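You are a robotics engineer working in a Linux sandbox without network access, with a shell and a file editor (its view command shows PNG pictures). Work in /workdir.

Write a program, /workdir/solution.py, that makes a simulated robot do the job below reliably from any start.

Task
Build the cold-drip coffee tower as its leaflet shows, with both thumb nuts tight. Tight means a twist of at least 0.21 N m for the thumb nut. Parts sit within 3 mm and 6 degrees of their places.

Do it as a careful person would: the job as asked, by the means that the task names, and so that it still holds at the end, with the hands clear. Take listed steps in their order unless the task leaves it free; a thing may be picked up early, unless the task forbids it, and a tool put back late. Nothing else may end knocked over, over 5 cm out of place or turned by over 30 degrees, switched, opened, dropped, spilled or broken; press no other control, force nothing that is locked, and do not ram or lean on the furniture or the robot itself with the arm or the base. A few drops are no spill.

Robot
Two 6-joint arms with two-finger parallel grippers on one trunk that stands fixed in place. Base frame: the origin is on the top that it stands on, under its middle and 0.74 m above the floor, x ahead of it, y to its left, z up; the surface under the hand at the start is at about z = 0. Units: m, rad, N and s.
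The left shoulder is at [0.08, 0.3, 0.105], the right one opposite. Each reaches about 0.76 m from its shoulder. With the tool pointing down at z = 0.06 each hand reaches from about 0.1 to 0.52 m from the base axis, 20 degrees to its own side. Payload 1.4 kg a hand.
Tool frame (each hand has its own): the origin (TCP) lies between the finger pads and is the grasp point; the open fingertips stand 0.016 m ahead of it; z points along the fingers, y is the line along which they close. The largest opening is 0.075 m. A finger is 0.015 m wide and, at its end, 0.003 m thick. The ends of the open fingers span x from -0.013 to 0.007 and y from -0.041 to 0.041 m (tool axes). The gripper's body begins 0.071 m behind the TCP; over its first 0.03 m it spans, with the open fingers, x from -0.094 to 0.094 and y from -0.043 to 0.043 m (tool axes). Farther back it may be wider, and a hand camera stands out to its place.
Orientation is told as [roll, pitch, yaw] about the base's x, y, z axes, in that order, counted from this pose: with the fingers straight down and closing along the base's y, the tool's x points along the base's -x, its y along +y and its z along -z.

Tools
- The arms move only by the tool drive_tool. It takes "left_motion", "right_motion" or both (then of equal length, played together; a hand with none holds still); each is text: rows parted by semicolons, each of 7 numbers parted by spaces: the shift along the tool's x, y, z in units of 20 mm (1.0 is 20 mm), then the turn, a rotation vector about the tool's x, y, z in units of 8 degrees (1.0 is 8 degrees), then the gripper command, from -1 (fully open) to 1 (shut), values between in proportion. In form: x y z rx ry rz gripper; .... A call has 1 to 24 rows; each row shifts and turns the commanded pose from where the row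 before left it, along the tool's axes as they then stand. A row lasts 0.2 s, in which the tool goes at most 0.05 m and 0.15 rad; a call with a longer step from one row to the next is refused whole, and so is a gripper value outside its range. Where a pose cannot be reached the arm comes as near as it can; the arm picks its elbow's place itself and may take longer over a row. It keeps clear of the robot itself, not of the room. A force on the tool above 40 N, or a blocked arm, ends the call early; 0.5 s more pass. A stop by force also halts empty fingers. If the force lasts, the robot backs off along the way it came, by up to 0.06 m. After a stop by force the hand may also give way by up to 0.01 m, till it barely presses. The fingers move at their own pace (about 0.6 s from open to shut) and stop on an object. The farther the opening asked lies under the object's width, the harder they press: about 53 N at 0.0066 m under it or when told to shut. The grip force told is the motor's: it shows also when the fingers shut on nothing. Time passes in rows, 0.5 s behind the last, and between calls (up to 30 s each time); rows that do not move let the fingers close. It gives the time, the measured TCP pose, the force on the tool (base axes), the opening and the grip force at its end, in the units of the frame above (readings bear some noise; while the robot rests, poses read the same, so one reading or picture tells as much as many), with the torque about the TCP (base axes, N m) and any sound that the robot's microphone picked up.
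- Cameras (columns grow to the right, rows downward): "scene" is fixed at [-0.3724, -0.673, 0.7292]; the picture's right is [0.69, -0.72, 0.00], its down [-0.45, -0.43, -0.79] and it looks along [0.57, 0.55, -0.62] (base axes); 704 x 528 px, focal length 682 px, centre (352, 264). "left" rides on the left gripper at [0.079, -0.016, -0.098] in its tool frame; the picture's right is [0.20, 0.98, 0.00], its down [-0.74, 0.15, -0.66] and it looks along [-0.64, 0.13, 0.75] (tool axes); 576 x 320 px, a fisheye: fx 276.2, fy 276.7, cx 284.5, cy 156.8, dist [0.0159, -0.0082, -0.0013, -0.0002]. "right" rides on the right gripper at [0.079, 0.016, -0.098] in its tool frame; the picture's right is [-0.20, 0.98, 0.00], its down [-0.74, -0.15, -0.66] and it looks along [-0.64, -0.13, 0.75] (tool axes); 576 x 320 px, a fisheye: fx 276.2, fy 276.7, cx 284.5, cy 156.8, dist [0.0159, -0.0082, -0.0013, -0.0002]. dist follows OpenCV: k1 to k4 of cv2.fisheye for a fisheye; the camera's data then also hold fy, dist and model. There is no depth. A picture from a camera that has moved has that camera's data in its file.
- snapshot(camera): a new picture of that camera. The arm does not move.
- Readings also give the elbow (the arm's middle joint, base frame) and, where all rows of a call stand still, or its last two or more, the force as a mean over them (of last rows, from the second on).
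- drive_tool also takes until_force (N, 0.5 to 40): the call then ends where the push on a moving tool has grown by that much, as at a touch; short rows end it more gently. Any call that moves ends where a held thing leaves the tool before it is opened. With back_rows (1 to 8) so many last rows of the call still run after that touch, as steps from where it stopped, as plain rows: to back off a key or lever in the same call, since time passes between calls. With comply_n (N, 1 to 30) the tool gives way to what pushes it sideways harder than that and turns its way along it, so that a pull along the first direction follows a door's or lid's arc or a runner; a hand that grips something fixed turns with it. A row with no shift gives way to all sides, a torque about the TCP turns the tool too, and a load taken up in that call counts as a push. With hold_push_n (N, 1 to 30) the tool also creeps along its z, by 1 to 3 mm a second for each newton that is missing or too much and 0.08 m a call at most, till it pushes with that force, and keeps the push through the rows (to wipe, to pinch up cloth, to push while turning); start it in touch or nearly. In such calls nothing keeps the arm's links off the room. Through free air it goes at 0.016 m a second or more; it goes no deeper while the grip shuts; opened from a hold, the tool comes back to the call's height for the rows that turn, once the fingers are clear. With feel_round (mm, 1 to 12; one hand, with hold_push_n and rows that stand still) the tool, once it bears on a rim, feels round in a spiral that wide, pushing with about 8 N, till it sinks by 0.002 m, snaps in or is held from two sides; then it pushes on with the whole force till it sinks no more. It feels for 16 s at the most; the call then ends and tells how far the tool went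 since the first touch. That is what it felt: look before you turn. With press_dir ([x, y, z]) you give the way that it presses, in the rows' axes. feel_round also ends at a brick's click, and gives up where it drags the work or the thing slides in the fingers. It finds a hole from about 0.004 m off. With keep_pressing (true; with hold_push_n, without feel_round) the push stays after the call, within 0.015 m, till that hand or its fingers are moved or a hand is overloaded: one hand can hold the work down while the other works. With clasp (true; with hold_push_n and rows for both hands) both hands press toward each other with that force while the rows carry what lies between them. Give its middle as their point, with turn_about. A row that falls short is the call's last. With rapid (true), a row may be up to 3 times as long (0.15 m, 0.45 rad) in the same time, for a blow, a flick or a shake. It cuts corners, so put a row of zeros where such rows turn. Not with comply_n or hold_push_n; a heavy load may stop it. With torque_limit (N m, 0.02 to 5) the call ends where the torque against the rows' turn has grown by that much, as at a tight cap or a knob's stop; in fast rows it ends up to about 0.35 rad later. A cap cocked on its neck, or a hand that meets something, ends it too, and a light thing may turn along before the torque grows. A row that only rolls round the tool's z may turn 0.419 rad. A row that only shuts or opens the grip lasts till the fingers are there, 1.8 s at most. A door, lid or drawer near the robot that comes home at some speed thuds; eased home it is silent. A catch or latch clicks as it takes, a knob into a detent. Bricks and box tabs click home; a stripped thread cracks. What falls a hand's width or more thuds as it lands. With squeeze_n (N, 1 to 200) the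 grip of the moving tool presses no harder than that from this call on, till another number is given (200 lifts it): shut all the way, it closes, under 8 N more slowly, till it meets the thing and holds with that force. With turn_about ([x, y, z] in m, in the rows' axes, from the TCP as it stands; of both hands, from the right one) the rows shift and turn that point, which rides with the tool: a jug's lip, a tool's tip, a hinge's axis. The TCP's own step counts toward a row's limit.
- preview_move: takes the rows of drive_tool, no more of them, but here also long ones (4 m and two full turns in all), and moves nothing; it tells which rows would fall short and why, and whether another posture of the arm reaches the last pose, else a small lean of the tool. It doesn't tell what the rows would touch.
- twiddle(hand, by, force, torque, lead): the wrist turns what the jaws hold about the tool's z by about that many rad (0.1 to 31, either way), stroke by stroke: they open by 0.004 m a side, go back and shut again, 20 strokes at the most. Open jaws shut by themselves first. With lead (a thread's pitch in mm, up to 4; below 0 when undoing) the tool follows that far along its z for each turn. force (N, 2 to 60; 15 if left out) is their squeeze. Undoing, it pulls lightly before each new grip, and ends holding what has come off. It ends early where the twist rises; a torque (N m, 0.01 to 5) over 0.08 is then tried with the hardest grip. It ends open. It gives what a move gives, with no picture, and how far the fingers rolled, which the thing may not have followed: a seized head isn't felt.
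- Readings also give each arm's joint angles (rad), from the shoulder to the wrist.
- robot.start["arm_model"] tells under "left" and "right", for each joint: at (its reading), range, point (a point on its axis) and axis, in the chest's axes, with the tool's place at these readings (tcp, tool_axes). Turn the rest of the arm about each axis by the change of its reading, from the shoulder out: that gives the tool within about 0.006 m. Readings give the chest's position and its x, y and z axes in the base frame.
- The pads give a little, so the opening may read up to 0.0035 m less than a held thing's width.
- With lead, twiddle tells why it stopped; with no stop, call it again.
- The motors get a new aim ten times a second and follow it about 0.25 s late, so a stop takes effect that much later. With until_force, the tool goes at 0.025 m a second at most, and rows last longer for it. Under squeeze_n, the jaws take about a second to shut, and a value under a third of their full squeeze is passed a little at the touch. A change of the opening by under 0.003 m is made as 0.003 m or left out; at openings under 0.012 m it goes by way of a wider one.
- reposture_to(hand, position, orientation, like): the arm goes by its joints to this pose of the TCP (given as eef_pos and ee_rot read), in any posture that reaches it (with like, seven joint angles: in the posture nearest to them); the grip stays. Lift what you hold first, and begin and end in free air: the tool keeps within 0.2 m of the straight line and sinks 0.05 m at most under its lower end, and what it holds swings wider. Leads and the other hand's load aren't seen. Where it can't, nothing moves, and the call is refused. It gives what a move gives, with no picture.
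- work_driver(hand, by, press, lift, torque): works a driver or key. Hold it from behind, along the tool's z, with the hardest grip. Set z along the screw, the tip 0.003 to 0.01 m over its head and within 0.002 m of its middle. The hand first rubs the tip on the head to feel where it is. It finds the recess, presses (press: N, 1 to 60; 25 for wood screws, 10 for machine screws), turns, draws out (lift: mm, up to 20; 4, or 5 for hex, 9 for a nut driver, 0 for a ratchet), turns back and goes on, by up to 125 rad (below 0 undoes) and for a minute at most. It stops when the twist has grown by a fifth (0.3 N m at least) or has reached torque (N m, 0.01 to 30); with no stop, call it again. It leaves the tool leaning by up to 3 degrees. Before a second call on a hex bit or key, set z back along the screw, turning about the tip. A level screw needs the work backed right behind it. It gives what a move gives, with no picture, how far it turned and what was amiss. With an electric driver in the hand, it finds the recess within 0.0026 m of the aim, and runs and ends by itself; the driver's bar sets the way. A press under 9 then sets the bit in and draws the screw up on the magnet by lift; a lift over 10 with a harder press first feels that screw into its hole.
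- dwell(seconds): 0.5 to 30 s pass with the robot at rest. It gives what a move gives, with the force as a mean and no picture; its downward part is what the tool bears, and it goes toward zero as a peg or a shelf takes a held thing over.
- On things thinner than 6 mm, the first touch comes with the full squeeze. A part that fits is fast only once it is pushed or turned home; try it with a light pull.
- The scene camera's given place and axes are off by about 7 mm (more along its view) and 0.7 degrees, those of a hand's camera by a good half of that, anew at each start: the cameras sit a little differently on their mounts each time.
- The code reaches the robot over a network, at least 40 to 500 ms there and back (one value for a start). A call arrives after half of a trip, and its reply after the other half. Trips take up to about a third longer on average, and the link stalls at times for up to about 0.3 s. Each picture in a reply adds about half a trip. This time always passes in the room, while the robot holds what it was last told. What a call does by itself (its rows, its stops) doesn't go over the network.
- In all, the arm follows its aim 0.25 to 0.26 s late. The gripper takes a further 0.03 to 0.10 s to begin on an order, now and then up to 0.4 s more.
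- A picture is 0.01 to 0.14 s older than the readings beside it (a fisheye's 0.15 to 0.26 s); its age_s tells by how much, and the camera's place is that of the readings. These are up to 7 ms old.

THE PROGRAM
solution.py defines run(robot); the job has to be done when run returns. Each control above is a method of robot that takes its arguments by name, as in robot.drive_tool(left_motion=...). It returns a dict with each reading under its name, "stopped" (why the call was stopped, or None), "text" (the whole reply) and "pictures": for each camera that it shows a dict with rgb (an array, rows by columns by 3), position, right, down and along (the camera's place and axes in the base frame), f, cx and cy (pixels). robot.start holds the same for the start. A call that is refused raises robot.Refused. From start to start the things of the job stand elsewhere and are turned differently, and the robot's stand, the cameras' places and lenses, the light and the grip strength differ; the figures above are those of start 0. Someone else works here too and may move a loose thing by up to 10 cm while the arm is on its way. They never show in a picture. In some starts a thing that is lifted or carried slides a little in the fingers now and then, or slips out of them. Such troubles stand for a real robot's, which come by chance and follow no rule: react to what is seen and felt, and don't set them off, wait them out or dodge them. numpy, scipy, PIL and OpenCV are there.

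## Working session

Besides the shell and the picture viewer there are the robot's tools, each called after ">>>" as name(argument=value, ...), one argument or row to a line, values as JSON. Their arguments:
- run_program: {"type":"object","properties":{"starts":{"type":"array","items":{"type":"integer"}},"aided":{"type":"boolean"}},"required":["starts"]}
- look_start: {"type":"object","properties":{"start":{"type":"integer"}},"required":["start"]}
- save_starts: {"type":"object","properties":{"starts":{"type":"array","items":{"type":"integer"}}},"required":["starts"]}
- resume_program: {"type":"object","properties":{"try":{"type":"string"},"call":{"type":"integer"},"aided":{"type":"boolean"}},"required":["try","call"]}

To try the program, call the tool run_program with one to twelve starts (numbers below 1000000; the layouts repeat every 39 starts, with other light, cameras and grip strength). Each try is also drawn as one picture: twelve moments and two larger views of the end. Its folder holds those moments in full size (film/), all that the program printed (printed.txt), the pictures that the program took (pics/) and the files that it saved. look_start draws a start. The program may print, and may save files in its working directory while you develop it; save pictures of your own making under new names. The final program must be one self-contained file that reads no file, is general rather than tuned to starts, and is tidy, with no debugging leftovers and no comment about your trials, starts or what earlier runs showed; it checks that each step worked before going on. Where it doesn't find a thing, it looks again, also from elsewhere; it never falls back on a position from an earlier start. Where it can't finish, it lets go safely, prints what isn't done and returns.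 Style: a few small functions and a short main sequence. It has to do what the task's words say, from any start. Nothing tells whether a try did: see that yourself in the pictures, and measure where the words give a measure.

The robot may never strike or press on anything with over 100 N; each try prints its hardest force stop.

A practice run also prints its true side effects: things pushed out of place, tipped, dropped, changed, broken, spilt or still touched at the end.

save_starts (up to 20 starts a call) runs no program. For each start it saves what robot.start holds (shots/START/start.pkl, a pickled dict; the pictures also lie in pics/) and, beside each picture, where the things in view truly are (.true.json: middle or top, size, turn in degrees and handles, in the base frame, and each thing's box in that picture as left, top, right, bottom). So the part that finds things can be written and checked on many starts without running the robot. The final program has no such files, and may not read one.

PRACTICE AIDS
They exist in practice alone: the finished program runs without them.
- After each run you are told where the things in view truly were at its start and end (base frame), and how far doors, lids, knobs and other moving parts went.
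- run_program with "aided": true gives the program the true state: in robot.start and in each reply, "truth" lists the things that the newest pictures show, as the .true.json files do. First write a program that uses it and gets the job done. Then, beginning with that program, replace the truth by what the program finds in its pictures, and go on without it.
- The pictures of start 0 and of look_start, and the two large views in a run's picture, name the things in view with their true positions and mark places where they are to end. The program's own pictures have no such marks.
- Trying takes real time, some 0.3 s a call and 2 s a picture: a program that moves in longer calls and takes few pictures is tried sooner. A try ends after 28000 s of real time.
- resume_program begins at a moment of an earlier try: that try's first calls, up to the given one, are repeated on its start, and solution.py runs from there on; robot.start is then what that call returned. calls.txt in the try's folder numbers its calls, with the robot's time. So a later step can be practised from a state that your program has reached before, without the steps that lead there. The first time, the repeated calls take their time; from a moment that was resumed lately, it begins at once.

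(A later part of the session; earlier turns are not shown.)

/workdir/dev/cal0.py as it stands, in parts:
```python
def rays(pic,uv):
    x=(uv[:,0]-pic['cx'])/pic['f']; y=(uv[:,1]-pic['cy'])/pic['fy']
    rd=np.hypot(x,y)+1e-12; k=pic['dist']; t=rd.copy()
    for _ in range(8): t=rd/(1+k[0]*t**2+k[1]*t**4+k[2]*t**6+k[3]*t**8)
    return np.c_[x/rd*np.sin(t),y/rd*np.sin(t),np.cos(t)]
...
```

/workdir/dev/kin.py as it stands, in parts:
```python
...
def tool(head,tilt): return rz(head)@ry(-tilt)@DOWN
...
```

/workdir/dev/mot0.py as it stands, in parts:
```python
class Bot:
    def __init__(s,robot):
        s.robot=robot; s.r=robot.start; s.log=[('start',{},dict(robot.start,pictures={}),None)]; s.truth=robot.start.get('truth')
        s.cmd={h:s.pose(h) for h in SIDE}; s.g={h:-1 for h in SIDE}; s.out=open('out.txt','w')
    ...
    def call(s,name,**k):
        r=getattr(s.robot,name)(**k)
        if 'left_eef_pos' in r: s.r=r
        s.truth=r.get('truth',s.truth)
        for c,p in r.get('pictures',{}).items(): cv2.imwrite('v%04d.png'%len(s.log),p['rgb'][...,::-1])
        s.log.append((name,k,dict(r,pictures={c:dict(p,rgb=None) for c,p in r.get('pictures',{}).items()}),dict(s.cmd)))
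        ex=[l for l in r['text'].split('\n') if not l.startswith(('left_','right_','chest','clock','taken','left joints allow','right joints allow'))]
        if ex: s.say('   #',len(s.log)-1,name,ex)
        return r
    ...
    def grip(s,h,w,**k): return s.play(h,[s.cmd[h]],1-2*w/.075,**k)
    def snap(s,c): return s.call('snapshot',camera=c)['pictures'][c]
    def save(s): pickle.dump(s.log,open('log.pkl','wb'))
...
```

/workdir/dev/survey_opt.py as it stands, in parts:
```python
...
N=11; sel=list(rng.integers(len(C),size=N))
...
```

```bash
cd /workdir; cat > dev/view.py <<'E'
import pickle,sys,glob,numpy as np,cv2
def folder(n,s=None): return sorted(glob.glob('/workdir/runs/%03d_%s'%(n,'*' if s is None else 'start%d'%s)))[0]
def load(n,s=None):
    d=folder(n,s); log=pickle.load(open(d+'/log.pkl','rb'))
    for i,e in enumerate(log):
        for p in e[2].get('pictures',{}).values(): p['rgb']=cv2.imread(glob.glob(d+'/**/v%04d.png'%i,recursive=True)[0])[...,::-1].copy()
    return log
def shots(log):
    out=[];r=log[0][2]
    for i,e in enumerate(log):
        if 'left_eef_pos' in e[2]: r=e[2]
        if e[0]=='snapshot': c=e[1]['camera']; out.append(dict(i=i,cam=c,pic=e[2]['pictures'][c],r=r,truth=e[2].get('truth'),cmd=e[3]))
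    return out
def sheet(ims,cols,scale=1,path='/tmp/m.png',labels=None):
    ims=[cv2.resize(np.ascontiguousarray(m),None,fx=scale,fy=scale,interpolation=cv2.INTER_CUBIC if scale>1 else cv2.INTER_AREA) for m in ims]
    H=max(m.shape[0] for m in ims);W=max(m.shape[1] for m in ims)
    S=np.zeros((H*(-(-len(ims)//cols)),W*cols,3),np.uint8)
    for i,m in enumerate(ims):
        if m.ndim==2: m=np.dstack([m]*3)
        if labels is not None: cv2.putText(m,str(labels[i]),(3,16),0,.55,(255,255,0),2)
        S[i//cols*H:i//cols*H+m.shape[0],i%cols*W:i%cols*W+m.shape[1]]=m
    cv2.imwrite(path,S[...,::-1])
E
python -c "
import sys; sys.path.insert(0,'dev')
from view import *
L=load(8,2); S=shots(L)
sheet([s['pic']['rgb'] for s in S[:12]],3,1,labels=[s['i'] for s in S[:12]])
for t in L[0][2]['truth']: print(t)
print(S[0]['truth'])
"; cat runs/008_start2/printed.txt | head -60
```

```text
{'name': 'tower base', 'centre': [0.258, -0.079, 0.12], 'size': [0.2, 0.11, 0.219], 'yaw': 57.0, 'tilt': 0, 'foot_top_z': [0.01, 0.229]}
{'name': 'coffee carafe', 'centre': [0.454, -0.044, 0.043], 'size': [0.058, 0.058, 0.066], 'yaw': -154.0, 'tilt': 0, 'foot_top_z': [0.01, 0.076]}
{'name': 'spacer tube', 'centre': [0.235, -0.28, 0.05], 'size': [0.018, 0.018, 0.08], 'yaw': -90.0, 'tilt': 0, 'foot_top_z': [0.01, 0.09]}
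{'name': 'spacer tube', 'centre': [0.3, -0.28, 0.05], 'size': [0.018, 0.018, 0.08], 'yaw': -90.0, 'tilt': 0, 'foot_top_z': [0.01, 0.09]}
{'name': 'spacer tube', 'centre': [0.235, -0.34, 0.05], 'size': [0.018, 0.018, 0.08], 'yaw': -90.0, 'tilt': 0, 'foot_top_z': [0.01, 0.09]}
{'name': 'spacer tube', 'centre': [0.3, -0.34, 0.05], 'size': [0.018, 0.018, 0.08], 'yaw': -90.0, 'tilt': 0, 'foot_top_z': [0.01, 0.09]}
{'name': 'tower shelf', 'centre': [0.175, 0.185, 0.015], 'size': [0.18, 0.072, 0.01], 'yaw': 96.0, 'tilt': 0, 'foot_top_z': [0.01, 0.02]}
{'name': 'tower shelf', 'centre': [0.32, 0.15, 0.015], 'size': [0.18, 0.072, 0.01], 'yaw': -90.0, 'tilt': 0, 'foot_top_z': [0.01, 0.02]}
{'name': 'grounds cylinder', 'centre': [0.437, 0.091, 0.037], 'size': [0.052, 0.052, 0.054], 'yaw': -176.0, 'tilt': 0, 'foot_top_z': [0.01, 0.064]}
{'name': 'coffee strainer', 'centre': [0.41, 0.308, 0.033], 'size': [0.044, 0.044, 0.046], 'yaw': 46.0, 'tilt': 0, 'foot_top_z': [0.01, 0.056]}
{'name': 'water flask', 'centre': [0.307, -0.227, 0.039], 'size': [0.058, 0.058, 0.079], 'yaw': -112.0, 'tilt': 90, 'foot_top_z': [-0.002, 0.08]}
{'name': 'flask lid', 'centre': [0.248, -0.479, 0.025], 'size': [0.058, 0.058, 0.03], 'yaw': 84.0, 'tilt': 0, 'foot_top_z': [0.01, 0.04]}
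{'name': 'thumb nut', 'centre': [0.437, -0.13, 0.017], 'size': [0.028, 0.028, 0.014], 'yaw': 27.0, 'tilt': 0, 'foot_top_z': [0.01, 0.024]}
{'name': 'thumb nut', 'centre': [0.426, -0.487, 0.017], 'size': [0.028, 0.028, 0.014], 'yaw': 6.0, 'tilt': 0, 'foot_top_z': [0.01, 0.024]}
{'name': 'blue work board', 'centre': [0.335, -0.11, 0.016], 'size': [0.86, 0.33, 0.032], 'yaw': -90.0, 'tilt': 0, 'foot_top_z': [0.0, 0.032]}
{'name': 'coffee tower leaflet', 'centre': [0.603, 0.17, 0.133], 'size': [0.42, 0.193, 0.265], 'yaw': -90.0, 'tilt': 0, 'foot_top_z': [0.0, 0.265]}
[{'name': 'tower base', 'centre': [0.258, -0.079, 0.12], 'size': [0.2, 0.11, 0.219], 'yaw': 57.0, 'tilt': 0, 'foot_top_z': [0.01, 0.229]}, {'name': 'coffee carafe', 'centre': [0.454, -0.044, 0.043], 'size': [0.058, 0.058, 0.066], 'yaw': -154.0, 'tilt': 0, 'foot_top_z': [0.01, 0.076]}, {'name': 'spacer tube', 'centre': [0.235, -0.28, 0.05], 'size': [0.018, 0.018, 0.08], 'yaw': -90.0, 'tilt': 0, 'foot_top_z': [0.01, 0.09]}, {'name': 'spacer tube', 'centre': [0.3, -0.28, 0.05], 'size': [0.018, 0.018, 0.08], 'yaw': -90.0, 'tilt': 0, 'foot_top_z': [0.01, 0.09]}, {'name': 'spacer tube', 'centre': [0.235, -0.34, 0.05], 'size': [0.018, 0.018, 0.08], 'yaw': -90.0, 'tilt': 0, 'foot_top_z': [0.01, 0.09]}, {'name': 'spacer tube', 'centre': [0.3, -0.34, 0.05], 'size': [0.018, 0.018, 0.08], 'yaw': -90.0, 'tilt': 0, 'foot_top_z': [0.01, 0.09]}, {'name': 'tower shelf', 'centre': [0.175, 0.185, 0.015], 'size': [0.18, 0.072, 0.01], 'yaw': 96.0, 'tilt': 0, 'foot_top_z': [0.01, 0.02]}, {'name': 'tower shelf', 'centre': [0.32, 0.15, 0.015], 'size': [0.18, 0.072, 0.01], 'yaw': -90.0, 'tilt': 0, 'foot_top_z': [0.01, 0.02]}, {'name': 'grounds cylinder', 'centre': [0.437, 0.091, 0.037], 'size': [0.052, 0.052, 0.054], 'yaw': -176.0, 'tilt':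 0, 'foot_top_z': [0.01, 0.064]}, {'name': 'coffee strainer', 'centre': [0.41, 0.308, 0.033], 'size': [0.044, 0.044, 0.046], 'yaw': 46.0, 'tilt': 0, 'foot_top_z': [0.01, 0.056]}, {'name': 'water flask', 'centre': [0.307, -0.227, 0.039], 'size': [0.058, 0.058, 0.079], 'yaw': -112.0, 'tilt': 90, 'foot_top_z': [-0.002, 0.08]}, {'name': 'flask lid', 'centre': [0.248, -0.479, 0.025], 'size': [0.058, 0.058, 0.03], 'yaw': 84.0, 'tilt': 0, 'foot_top_z': [0.01, 0.04]}, {'name': 'thumb nut', 'centre': [0.437, -0.13, 0.017], 'size': [0.028, 0.028, 0.014], 'yaw': 27.0, 'tilt': 0, 'foot_top_z': [0.01, 0.024]}, {'name': 'thumb nut', 'centre': [0.426, -0.487, 0.017], 'size': [0.028, 0.028, 0.014], 'yaw': 6.0, 'tilt': 0, 'foot_top_z': [0.01, 0.024]}, {'name': 'coffee tower leaflet', 'centre': [0.603, 0.17, 0.133], 'size': [0.42, 0.193, 0.265], 'yaw': -90.0, 'tilt': 0, 'foot_top_z': [0.0, 0.265]}, {'name': 'blue work board', 'centre': [0.335, -0.11, 0.016], 'size': [0.86, 0.33, 0.032], 'yaw': -90.0, 'tilt': 0, 'foot_top_z': [0.0, 0.032]}]
```

View /tmp/m.png

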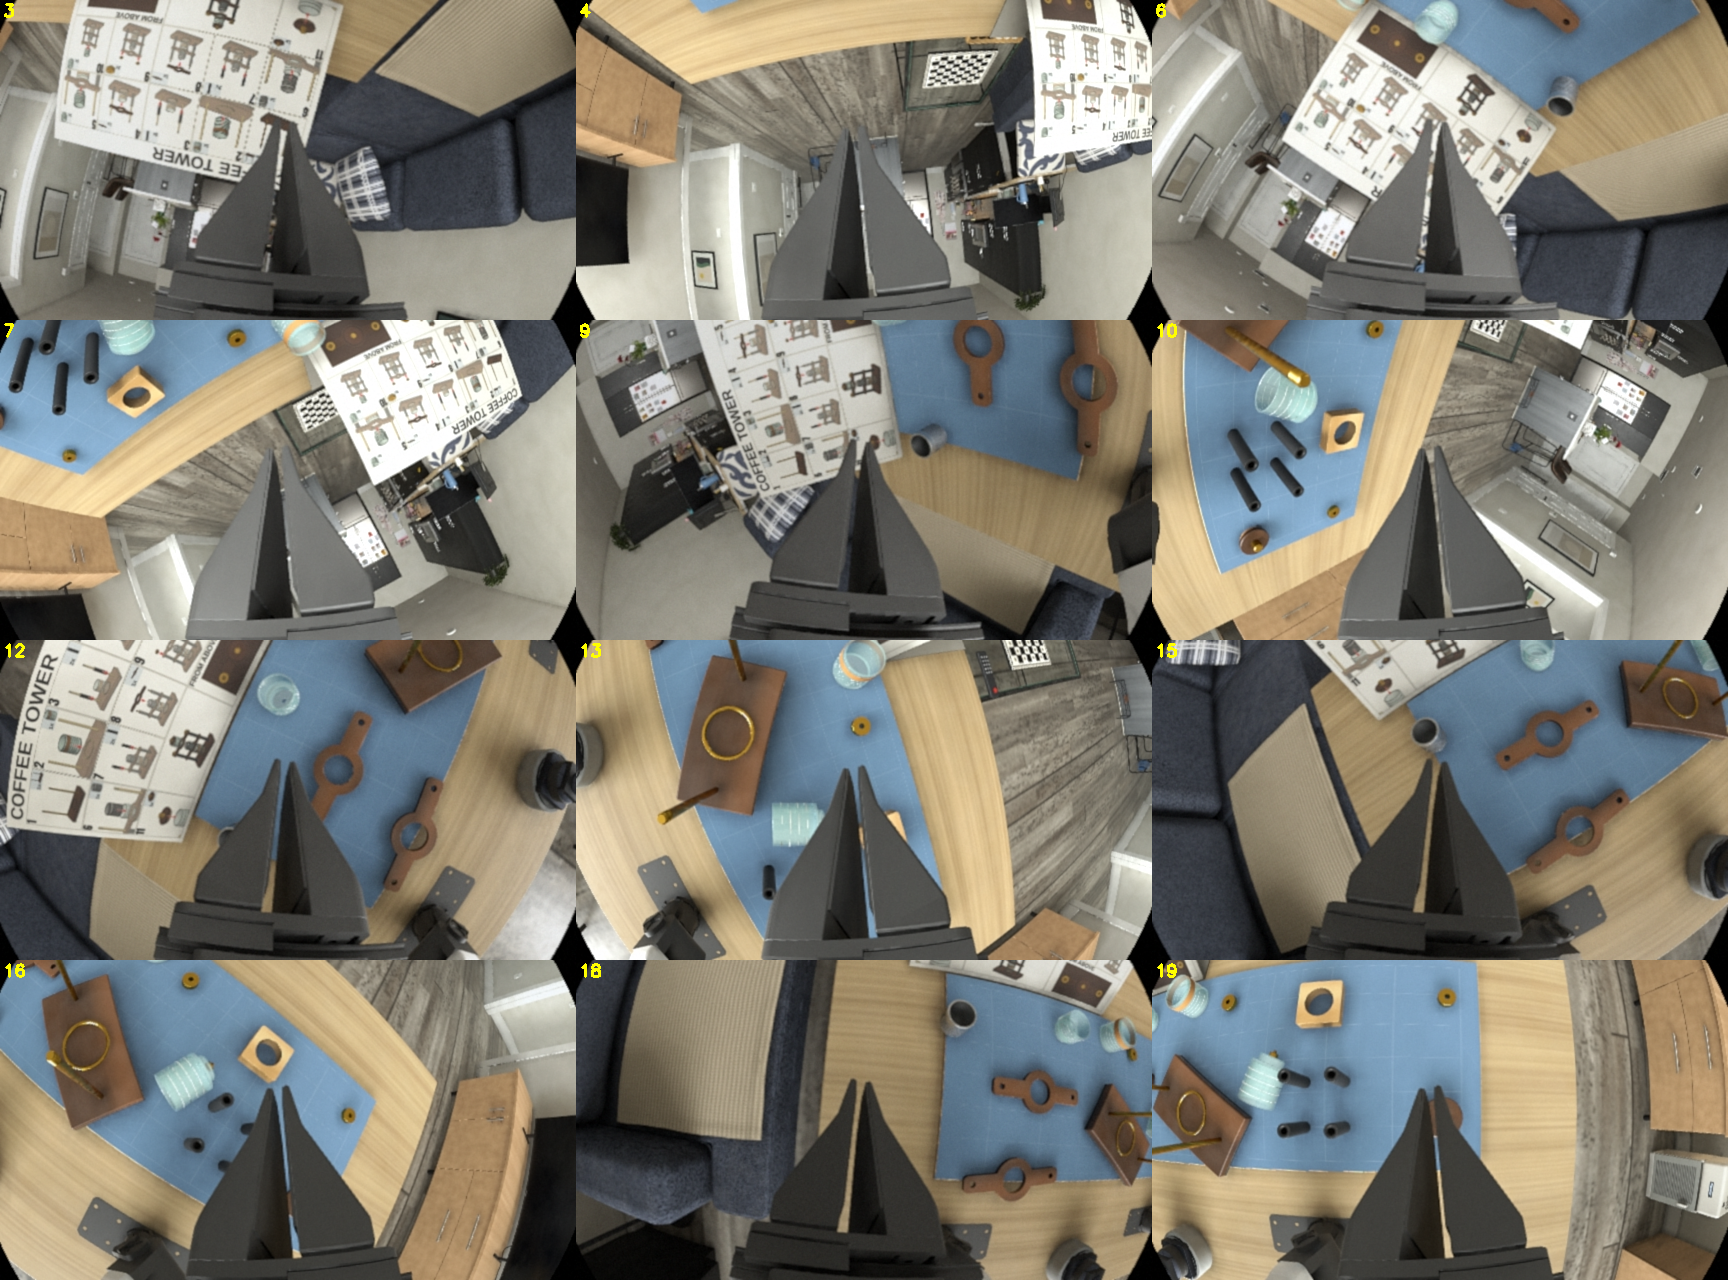

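View /workdir/start0/pics/000_scene.png

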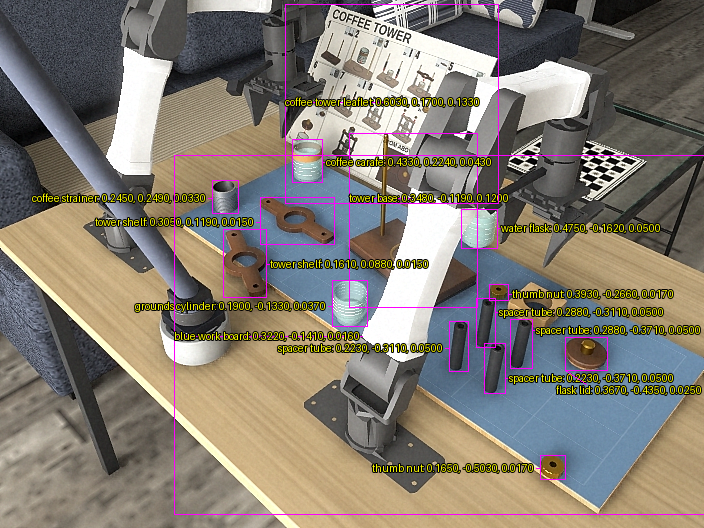

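```bash
cd /workdir; cat dev/e2.py dev/e3.py; head -c 5000 runs/005_start0/out.txt; echo; head -c 2500 runs/006_start0/out.txt
```

```text
def main(b):
    D=np.radians; rng=np.random.default_rng(0)
    for h,s in SIDE.items():
        b.joint(h,[.36,.36*s,.25],tool(0,D(30)))
    # fingers at several openings
    for h in SIDE:
        for w in [.075,.05,.028,.012,0,.075]:
            b.grip(h,w); b.call('dwell',seconds=.5); b.snap(h)
    # look at each other
    b.joint('left',[.33,.16,.33],tool(D(-60),D(75)))
    b.joint('right',[.36,-.3,.33],tool(0,D(50)))
    for p,hd,t in [([.42,-.05,.33],0,55),([.36,-.05,.33],60,50),([.36,-.03,.33],75,85)]:
        b.joint('right',p,tool(D(hd),D(t))); b.snap('left'); b.snap('right'); b.snap('scene')
    b.joint('right',[.36,-.36,.33],tool(0,D(50)))
    b.joint('left',[.33,.3,.25],tool(0,D(30)))
    for h,s in SIDE.items():
        n=0
        while n<36:
            p=np.array([rng.uniform(.18,.42),rng.uniform(.1,.36),rng.uniform(.125,.27)]) if s>0 else np.array([rng.uniform(.18,.46),rng.uniform(-.52,-.32),rng.uniform(.135,.27)])
            az=np.arctan2(p[1]-.3*s,p[0]-.06); R=tool(az+rng.uniform(-1,1),rng.uniform(-.1,.6))@rx(rng.uniform(-.2,.2))
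            if margin(h,p,R)<.04: continue
            b.joint(h,p,R); b.snap(h); n+=1
        b.joint(h,[.33,.36*s,.25],tool(0,D(30)))
def carve_poses():
    D=np.radians; rng=np.random.default_rng(0)
    po,Ro=np.array([.33,.2,.35]),tool(D(-58),D(82)); cam=po+Ro@[.0785,-.0163,-.098]
    out=[]
    while len(out)<400:
        q=rng.uniform([-.5,-.8,.3,-.5,-1.4,-2],[1,.9,2,1.5,1.4,2]); p,R=fk('right',q); c=p+R@[0,0,-.06]
        d=Ro.T@(c-cam); L=np.linalg.norm(d); d=d/L
        if .29<L<.35 and d@np.array([-.38,.08,.92])>.988 and (p+np.array([[0,0,0],[.1,0,-.1],[-.09,0,-.07],[0,.08,-.07],[0,-.08,-.07]])@R.T)[:,2].min()>.29 and p[0]<.58 and np.linalg.norm(p-po)>.15: out.append((q,R.T@(cam-c)/L))
    sel=[0]
    while len(sel)<22: sel.append(int(np.argmax([min(np.linalg.norm(o[1]-out[k][1]) for k in sel) for o in out])))
    Q=[out[k][0] for k in sel]; path=[Q.pop(0)]
    while Q: path.append(Q.pop(int(np.argmin([np.abs(q-path[-1]).sum() for q in Q]))))
    return ik('left',po,Ro),path
def main(b):
    survey(b)
    ql,path=carve_poses()
    b.both({'left':ql,'right':SURVEY[0]}); b.snap('left'); b.grip('right',.075)
    for q in path:
        b.both({'right':q}); b.snap('left')
    b.both({'right':SURVEY[0]}); b.snap('left')
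arrive t=2.5 err mm [-1.1  4.   0.5] dq mrad [  8.  10. -16.  20. -16. -15.] F [1.9, 0.3, 3.6] [-0.02, 0.1, 0.09]
zero t=3.4 err mm [-1.3  3.4  0.3] dq mrad [  4.  10. -16.  20. -16. -13.] F [1.6, 1.3, 3.5] [0.01, 0.11, 0.1]
zero t=4.3 err mm [-1.3  3.4  0.3] dq mrad [  4.  10. -16.  20. -16. -13.] F [2.6, 1.0, 3.4] [-0.02, 0.13, 0.08]
zero t=5.3 err mm [-1.3  3.3  0.2] dq mrad [  4.  10. -15.  20. -16. -13.] F [1.3, 0.3, 2.6] [0.0, 0.12, 0.06]
dwell t=9.0 err mm [-1.4  3.2 -0.1] dq mrad [  4.  10. -15.  20. -14. -13.] F [0.6, 0.1, 3.7] [0.03, 0.03, 0.1]
20mm t=10.6 err mm [-0.8  0.6 -2.2] dq mrad [ -4. -11.  21. -13. -12. -13.] F [-1.9, -1.7, -5.3] [0.03, -0.06, 0.07]
20mm t=12.1 err mm [-1.2  0.5  2.1] dq mrad [ 10.   8. -18.  20.  18.  18.] F [2.4, 1.3, 3.9] [0.0, 0.06, -0.11]
20mm t=13.7 err mm [ 0.1  0.9 -2.1] dq mrad [ -1. -10.  21. -15. -11. -11.] F [-3.1, -1.0, -6.1] [0.02, -0.08, 0.08]
20mm t=15.2 err mm [-1.9  1.4  1.5] dq mrad [ 13.   5. -15.  18.  19.  21.] F [2.2, 1.4, 3.6] [-0.01, 0.04, -0.11]
20mm t=16.7 err mm [ 0.5  0.6 -2.3] dq mrad [ -2. -10.  21. -17. -12. -13.] F [-2.7, -1.6, -6.0] [0.02, -0.03, 0.11]
20mm t=18.3 err mm [0.2 1.1 0.5] dq mrad [ 13.  10. -11.  11.  21.  21.] F [1.7, 0.3, 4.2] [0.0, 0.11, -0.04]
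20mm t=19.8 err mm [-0.1  0.2 -3.2] dq mrad [ -4. -13.  28. -20. -12. -15.] F [-1.8, -1.4, -4.5] [0.03, -0.03, 0.07]
20mm t=21.4 err mm [-2.   0.8  0.5] dq mrad [10.  5. -9. 15. 18. 18.] F [1.7, 0.7, 4.2] [-0.01, 0.07, -0.09]
ax0 +1 moved [ 0.2 -0.2  0. ] t=22.5 err mm [-2.8  0.6  0.5] dq mrad [ 8.  1. -7. 16. 16. 15.] F [1.6, 1.6, 1.7] [0.02, 0.03, -0.05]
ax0 +1 moved [ 0.   0.  -0.1] t=23.7 err mm [-3.8  0.6  0.4] dq mrad [ 7. -2. -5. 17. 16. 15.] F [1.4, 0.9, 1.5] [0.01, 0.07, -0.08]
ax0 +1 moved [ 0.1 -0.1  0. ] t=24.8 err mm [-4.7  0.5  0.4] dq mrad [ 7. -5. -2. 19. 15. 15.] F [0.0, 1.2, 0.6] [0.0, 0.1, -0.06]
ax0 +1 moved [ 0.4 -0.3  0. ] t=26.0 err mm [-5.3  0.2  0.4] dq mrad [ 4. -9. -0. 18. 15. 12.] F [-1.2, 3.0, -0.7] [0.04, 0.09, -0.09]
ax0 +1 moved [0.1 0.  0. ] t=27.1 err mm [-6.2  0.2  0.4] dq mrad [  5. -12.   2.  19.  15.  14.] F [-1.4, 0.3, -1.0] [0.01, 0.08, -0.06]
ax0 +1 moved [ 1.4 -0.1 -1.2] t=28.2 err mm [-5.8  0.1 -0.8] dq mrad [ 5. -8.  4. 18. 14. 11.] F [-1.3, 0.8, -1.1] [0.0, 0.08, -0.04]
ax0 -1 moved [ 0.1 -0.1  0.1] t=29.4 err mm [-4.7  0.  -0.7] dq mrad [ 3. -5.  2. 16. 15. 12.] F [-0.3, 0.4, -0.1] [-0.01, 0.07, -0.03]
ax0 -1 moved [-0.1 -0.1  0. ] t=30.5 err mm [-3.8 -0.1 -0.7] dq mrad [ 4. -4. -0. 15. 15. 12.] F [0.6, 0.5, 1.0] [0.05, 0.06, -0.06]
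ax0 -1 moved [0.  0.2 0. ] t=31.7 err mm [-2.8  0.1 -0.7] dq mrad [ 7. -0. -2. 14. 15. 13.] F [0.3, 0.2, 1.0] [0.02, 0.02, -0.08]
ax0 -1 moved [ 0.  -0.2  0. ] t=33.0 err mm [-1.8 -0.1 -0.7] dq mrad [ 5.  3. -4. 12. 16. 13.] F [0.8, 1.7, 1.6] [0.01, 0.04, -0.06]
ax0 -1 moved [-0.1  0.1  0. ] t=34.1 err mm [-0.9  0.  -0.7] dq mrad [ 6.  6. -6. 11. 16. 13.] F [1.5, -0.1, 1.9] [-0.01, 0.03, -0.06]
ax0 -1 moved [0. 0. 0.] t=35.2 err mm [ 0.1  0.  -0.7] dq mrad [ 6. 10. -8. 10. 16. 14.] F [1.6, 0.2, 3.3] [-0.01, 0.03, -0.05]
ax1 +1 moved [ 0.   0.4 -0.1] t=36.4 err mm [ 0.1 -0.6 -0.8] dq mrad [ 4. 10. -8.  9. 13. 10.] F [1.3, -0.1, 2.3] [0.02, 0.04, -0.04]
ax1 +1 moved [0.1 0.6 0. ] t=37.5 err mm [ 0.2 -1.  -0.8] dq mrad [ 2. 10. -8.  9. 10.  6.] F [1.5, -0.5, 2.0] [-0.02, 0.02, 0.01]
ax1 +1 moved [ 0.   0.2 -0.1] t=38.7 err mm [ 0.2 -1.8 -0.9] dq mrad [-3. 10. -8.  8.  7.  4.] F [2.2, -2.0, 2.8] [0.02, 0.02, 0.0]
ax1 +1 moved [0. 0. 0.] t=39.8 err mm [ 0.2 -2.8 -0.9] dq mrad [-8. 10. -8.  7.  4.  1.] F [1.0, -0.8, 2.3] [0.01, 0.07, 0.0]
ax1 +1 moved [0.4 1.7 0. ] t=40.9 err mm [ 0.6 -2.1 -0.9] dq mrad [-6. 11. -6.  6.  1. -3.] F [1.4, -1.2, 2.6] [0.0, 0.06, 0.03]
ax1 +1 moved [0.  1.4 0.2] t=42.1 err mm [ 0.6 -1.7 -0.7] dq mrad [-7.  9. -6.  6. -0. -7.] F [2.2, -0.9, 2.6] [0.0, 0.03, 0.07]
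ax1 -1 moved [ 0.  -0.1 -0.1] t=43.2 err mm [ 0.6 -0.8 -0.8] dq mrad [-2.  9. -6.  6.  1. -3.] F [1.5, -1.3, 1.6] [0.01, 0.03, 0.03]
ax1 -1 moved [-0.1 -0.3  0. ] t=44.4 err mm [ 0.5 -0.1 -0.8] dq mrad [ 1.  8. -6.  7.  4.  1.] F [1.1, -0.6, 1.5] [-0.02, 0.04, -0.03]
ax1 -1 moved [-0.1 -0.8  0.4] t=45.5 err mm [ 0.4  0.1 -0.4] dq mrad [ 4.  8. -6.  8.  7.  4.] F [1.0, -0.1, 1.8] [0.04, 0.05, -0.03]
ax1 -1 moved [-0.1 -0.2  0. ] t=46.6 err mm [ 0.3  0.9 -0.4] dq mrad [ 8.  8. -6.  9. 10.  6.] F [1.7, 0.4, 2.5] [0.02, 0.05, -0.01]
ax1 -1 moved [-0.3 -1.7 -0.5] t=47.8 err mm [-0.   0.2 -0.9] dq mrad [ 7.  8. -6.  9. 13. 10.] F [1.4, 1.9, 2.4] [-0.01, 0.03, -0.05]
ax1 -1 moved [-0.2 -1.  -0.2] t=49.0 err mm [-0.2  0.2 -1.1] dq mrad [ 6.  8. -6. 10. 14. 14.] F [1.9, 1.0, 1.9] [0.02, 0.04, -0.05]
ax2 +1 moved [ 0.   0.  -0.1] t=50.1 err mm [-0.2  0.2 -2.2] dq mrad [ 6.  5.  0.  4. 14. 14.] F [0.9, 2.0, 2.5] [-0.03, 0.01, -0.09]
ax2 +1 moved [-0.1  0.   0.1] t=51.3 err mm [-0.3  0.2 -3.1] dq mrad [ 6.  3.  6.  2. 14. 14.] F [-0.1, 1.5, 0.7] [0.02, -0.02, -0.08]
ax2 +1 moved [ 0.  -0.1  0. ] t=52.4 err mm [-0.3  0.1 -4.1] dq mrad [ 6.
```

```bash
cd /workdir; python -c "
import sys; sys.path.insert(0,'dev')
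from view import *
ims=[];lab=[]
for s in range(0,39,2):
    if s==30: continue
    st=pickle.load(open(f'shots/{s}/start.pkl','rb')); ims.append(st['pictures']['right']['rgb']); lab.append(s)
sheet(ims,5,.55,labels=lab)
"
```

```text
(no output)
```

View /tmp/m.png

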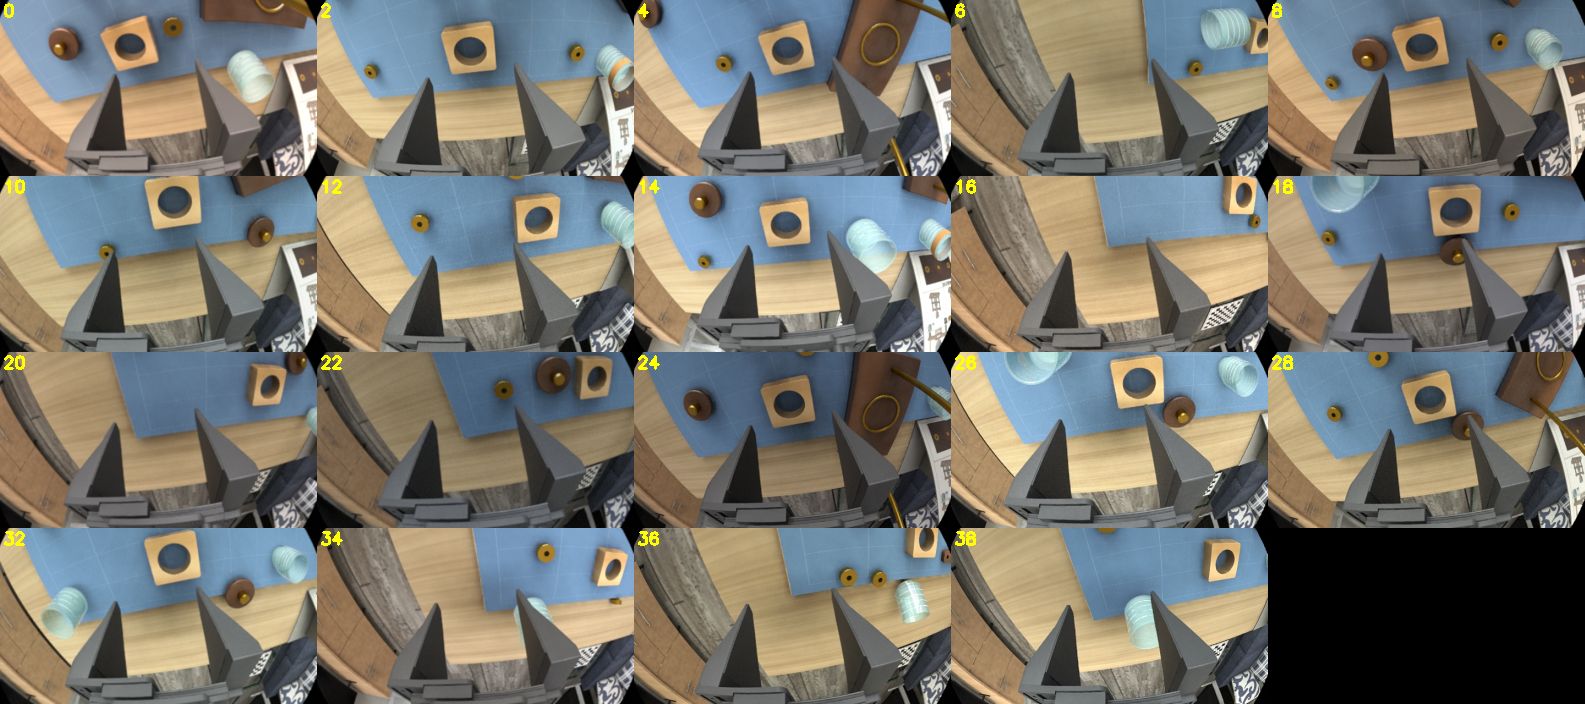

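```bash
mkdir -p /workdir/src; cd /workdir/src; cat > a_geo.py <<'E'
"""Builds the cold-drip coffee tower of the leaflet with two arms and their hand cameras.

A survey calibrates the arms and finds the parts. A Kalman filter then keeps the arms' errors and
every pose up to date from the outlines seen in each picture, and each step is planned against
those poses, carried out and checked by eye. Poses are 4 x 4 matrices; units are m, rad and N.
"""
import cv2
import numpy as np
from scipy import ndimage, sparse
from scipy.spatial import ConvexHull
from scipy.spatial.transform import Rotation

MM = 1e-3
DEG = np.pi / 180
norm = np.linalg.norm
inv = np.linalg.inv


class Trouble(Exception):
    """A step did not work."""


# ---------------------------------------------------------------- poses and kinematics

def shift(x=0., y=0., z=0.):
    offset = np.stack(np.broadcast_arrays(x, y, z), -1)
    pose = np.tile(np.eye(4), offset.shape[:-1] + (1, 1))
    pose[..., :3, 3] = offset
    return pose


def spin(axis, angle):
    pose = np.tile(np.eye(4), np.shape(angle) + (1, 1))
    i, j = (axis + 1) % 3, (axis + 2) % 3
    pose[..., i, i] = pose[..., j, j] = np.cos(angle)
    pose[..., j, i], pose[..., i, j] = np.sin(angle), -np.sin(angle)
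    return pose


def nudge(step):
    """The pose of a shift and a rotation vector."""
    pose = shift(*step[:3])
    pose[:3, :3] = Rotation.from_rotvec(step[3:]).as_matrix()
    return pose


def step_of(pose):
    return np.concatenate([pose[..., :3, 3], Rotation.from_matrix(pose[..., :3, :3]).as_rotvec()], -1)


def carry(pose, points):
    return points @ np.swapaxes(pose[..., :3, :3], -1, -2) + pose[..., None, :3, 3]


def unit(vectors):
    return vectors / (norm(vectors, axis=-1, keepdims=True) + 1e-12)


def adjoint(pose):
    """Maps a small step in the pose's own axes to the same motion in the outer frame."""
    turn = pose[:3, :3]
    return np.block([[turn, np.cross(pose[:3, 3], turn.T).T], [np.zeros((3, 3)), turn]])


DOWN = np.diag([-1., 1, -1, 1])
SIDES = {'left': 1, 'right': -1}
LINKS = [(shift(.06, 0, .105), 2), (shift(.02), 1), (shift(z=.264), 1), (shift(-.06, 0, .245), 1),
         (shift(z=.074), 0), (shift(), 2)]
TCP = shift(.044, 0, .1663)
LOW = np.array([-2.5, -1.536, .035, -1.536, -1.536, -2.059])
HIGH = np.array([2.5, 2.059, 3.054, 1.536, 1.536, 2.059])


def pointing(heading, tilt):
    """The tool's axes with the fingers leaning from straight down by tilt, toward heading."""
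    return spin(2, heading) @ spin(1, -np.asarray(tilt)) @ DOWN


def frames(side, q):
    """The frames of the six joints and, last, the tool."""
    chain = [shift(y=.3 * side)]
    for (link, axis), angle in zip(LINKS, np.moveaxis(q, -1, 0)):
        chain.append(chain[-1] @ link @ spin(axis, angle))
    return chain[1:] + [chain[-1] @ TCP]


def solve(side, pose):
    """The joint angles of a tool pose; nan where it is too far away."""
    x, y, z = np.moveaxis((pose @ inv(TCP))[..., :3, 3] - [.06, .3 * side, .105], -1, 0)
    swing = np.arctan2(y, x)
    wrist = spin(2, -swing) @ pose
    pitch = np.arctan2(wrist[..., 0, 2], wrist[..., 2, 2]) % (2 * np.pi)
    out, up = np.hypot(x, y) - .02 - .074 * np.sin(pitch), z - .074 * np.cos(pitch)
    upper, fore = .264, np.hypot(.06, .245)
    cosine = (out ** 2 + up ** 2 - upper ** 2 - fore ** 2) / (2 * upper * fore)
    bend = np.arccos(np.where(abs(cosine) < 1, cosine, np.nan))
    shoulder = np.arctan2(out, up) - np.arctan2(fore * np.sin(bend), upper + fore * cosine)
    elbow = bend + np.arctan2(.06, .245)
    return np.stack([swing, shoulder, elbow, pitch - shoulder - elbow,
                     -np.arcsin(np.clip(wrist[..., 1, 2], -1, 1)),
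                     np.arctan2(wrist[..., 1, 0], wrist[..., 1, 1])], -1)


def twists(side, q):
    """The motion in the base frame for a unit turn of each joint, as columns."""
    return np.stack([adjoint(frame)[:, 3 + axis] for frame, (_, axis) in zip(frames(side, q), LINKS)], 1)


# ---------------------------------------------------------------- shapes

def span(a, b, c):
    """Where a t^2 + 2 b t + c is negative."""
    root = np.sqrt(np.where(b * b > a * c, b * b - a * c, np.nan))
    return (-b - root) / a, (-b + root) / a


class Round:
    """A cylinder along z with an optional bore, given in mm."""

    def __init__(self, colour, radius, low, high, bore=0., x=0.):
        self.colour = colour
        self.radius, self.low, self.high, self.bore, self.x = np.array([radius, low, high, bore, x]) * MM
        levels = np.linspace(self.low, self.high, 2 + int((high - low) / 8))
        self.points = np.vstack([self.circle(self.radius, z, 8 * MM)[0] for z in levels])

    def circle(self, radius, z, gap):
        angle = np.linspace(0, 2 * np.pi, 4 * max(2, int(1.6 * radius / gap)), endpoint=False)
        cos, sin = np.cos(angle), np.sin(angle)
        return np.c_[self.x + radius * cos, radius * sin, z + 0 * cos], np.c_[-sin, cos, 0 * cos]

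    def distance(self, points):
        out = np.hypot(points[:, 0] - self.x, points[:, 1])
        side = np.maximum(out - self.radius, self.bore - out if self.bore else -1)
        end = np.maximum(self.low - points[:, 2], points[:, 2] - self.high)
        return np.where((side > 0) & (end > 0), np.hypot(side, end), np.maximum(side, end))

    def hit(self, eye, rays):
        flat = eye[:2] - [self.x, 0]
        a, b, c = (rays[:, :2] ** 2).sum(1) + 1e-12, rays[:, :2] @ flat, flat @ flat
        ends = (np.array([[self.low], [self.high]]) - eye[2]) / (rays[:, 2] + 1e-12)
        near, far = span(a, b, c - self.radius ** 2)
        near, far = np.maximum(near, ends.min(0)), np.minimum(far, ends.max(0))
        if self.bore:
            enter, leave = span(a, b, c - self.bore ** 2)
            near = np.where((enter < near) & (near < leave), leave, near)
        return np.where((near < far) & (near > 0), near, np.inf)

    def edges(self, eye, gap):
        """Points and directions of the rims and of the sides as seen from the eye."""
        lines = [self.circle(r, z, gap) for r in (self.radius, self.bore) if r for z in (self.low, self.high)]
        bearing = np.arctan2(eye[1], eye[0] - self.x)
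        half = np.arccos(min(1, self.radius / np.hypot(eye[0] - self.x, eye[1])))
        for angle in bearing - half, bearing + half:
            x, y = self.x + self.radius * np.cos(angle), self.radius * np.sin(angle)
            lines.append(segment(np.array([x, y, self.low]), np.array([x, y, self.high]), gap))
        return lines


def segment(a, b, gap):
    count = 1 + int(norm(b - a) / gap)
    return a + np.outer(np.arange(count) + .5, b - a) / count, np.tile(unit(b - a), (count, 1))


class Hull:
    """The convex hull of corners given in mm."""

    def __init__(self, colour, corners):
        self.colour = colour
        hull = ConvexHull(np.array(corners) * MM)
        self.planes = np.unique(hull.equations.round(7), axis=0)
        self.lines = [hull.points[np.intersect1d(hull.simplices[i], hull.simplices[j])]
                      for i, others in enumerate(hull.neighbors) for j in others
                      if i < j and hull.equations[i, :3] @ hull.equations[j, :3] < .999]
        grid = np.mgrid[tuple(slice(a, b, 8 * MM) for a, b in zip(hull.min_bound, hull.max_bound + 8 * MM))]
        grid = grid.reshape(3, -1).T
        heights = grid @ self.planes[:, :3].T + self.planes[:, 3]
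        faces = grid - heights.max(1)[:, None] * self.planes[heights.argmax(1), :3]
        faces = faces[(abs(heights.max(1)) < 4.1 * MM) & (self.distance(faces) < 1e-6)]
        self.points = np.vstack([hull.points, faces] + [points for points, _ in self.edges(None, 8 * MM)])

    def distance(self, points):
        return (self.planes[:, :3] @ points.T + self.planes[:, 3:]).max(0)

    def hit(self, eye, rays):
        slope = self.planes[:, :3] @ rays.T + 1e-12
        reach = -(self.planes[:, :3] @ eye + self.planes[:, 3])[:, None] / slope
        near, far = np.where(slope < 0, reach, -np.inf).max(0), np.where(slope > 0, reach, np.inf).min(0)
        return np.where((near < far) & (near > 0), near, np.inf)

    def edges(self, eye, gap):
        return [segment(a, b, gap) for a, b in self.lines]


def box(colour, xs, ys, zs):
    return Hull(colour, [(x, y, z) for x in xs for y in ys for z in zs])


class Thing:
    """Solids that move as one. The pose is in the base frame, or in the tool's while an arm holds it."""

    def __init__(self, kind, pose, solids=None):
        self.kind, self.local, self.holder = kind, pose, None
        self.solids = solids or SHAPES[kind]
        self.points = np.vstack([solid.points for solid in self.solids])

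    @property
    def pose(self):
        return self.holder.pose @ self.local if self.holder else self.local

    def distance(self, points):
        inside = carry(inv(self.pose), points)
        return np.min([solid.distance(inside) for solid in self.solids], 0)
E
cat > /tmp/g.py <<'E'
import sys; sys.path.insert(0,'/workdir/dev')
from view import *
L=load(7); S=shots(L)
print([s['i'] for s in S[28:]])
sheet([s['pic']['rgb'][20:260,130:450] for s in S[29:49:2]],5,1.1)
E
python /tmp/g.py; cat /workdir/dev/survey_opt.py | head -30
```

```text
[45, 48, 50, 52, 54, 56, 58, 60, 62, 64, 66, 68, 70, 72, 74, 76, 78, 80, 82, 84, 86, 88, 90, 92]
import sys; sys.path.insert(0,'/workdir/dev')
from ba import *
rng=np.random.default_rng(1)
pic=dict(f=276.2,fy=276.7,cx=284.5,cy=156.8,dist=[0.0159,-0.0082,-0.0013,-0.0002])
MP=np.array([.0785,-.0163,-.098]); MR=np.array([[.2028,.9792,0],[-.7371,.1531,-.6583],[-.6447,.133,.7528]]).T
mask=np.full((320,576),1,np.uint8); cv2.fillPoly(mask,[np.array([[158,320],[158,275],[205,262],[291,112],[372,270],[412,280],[412,320]])],0)
mask[:8]=0;mask[-8:]=0;mask[:,:35]=0;mask[:,-40:]=0
HP=np.array([[0,0,.016],[.1,-.016,-.09],[.09,-.016,-.12],[.06,-.016,-.08],[.015,.075,-.07],[.015,-.075,-.07],[-.09,.05,-.07],[-.09,-.05,-.07],[0,.04,.016],[0,-.04,.016]])
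def ok(q):
    if min((q-LO).min(),(HI-q).min())<.05: return False
    p,R=fk('left',q); P=p+HP@R.T
    if P[:,2].min()<.262 or P[:,1].min()<.07 or P[:,0].max()>.53 or P[:,0].min()<.1: return False
    sh=np.array([.06,.3,.105])+rz(q[0])@[.02,0,0]; u=rz(q[0])@ry(q[1])@[0,0,1]
    t=np.clip((P-sh)@u,0,.3); return np.linalg.norm(P-sh-t[:,None]*u,axis=1).min()>.07
gx,gy=np.meshgrid(np.arange(.1,.57,.03),np.arange(-.66,.661,.03),indexing='ij'); G=np.c_[gx.ravel(),gy.ravel(),np.full(gx.size,.03)]
def cover(q):
    p,R=fk('left',q); c=p+R@MP; d=G-c; L=np.linalg.norm(d,axis=1); uv=proj(pic,d@(R@MR)).round().astype(int)
    ins=(uv>=0).all(1)&(uv[:,0]<576)&(uv[:,1]<320); uv[~ins]=0
    w=(ins*mask[uv[:,1],uv[:,0]]*np.clip(.42/L,0,1)**2.5).reshape(gx.shape)
    return w+w[:,::-1]
C=[]
while len(C)<6000:
    q=rng.uniform([-1.4,-1.,.5,1.1,-.9,-2],[1.2,.7,2,1.49,.9,2])
    if ok(q): C.append(q.round(2))
W=np.array([cover(q) for q in C]); C=np.array(C)
N=11; sel=list(rng.integers(len(C),size=N))
for it in range(5):
    for k in range(N):
        o=sel[:k]+sel[k+1:]; base=W[o].sum(0)
        near=np.linalg.norm((C[:,None]-C[o])*[1.5,1.5,1.5,1,1,.7],axis=2).min(1)
```

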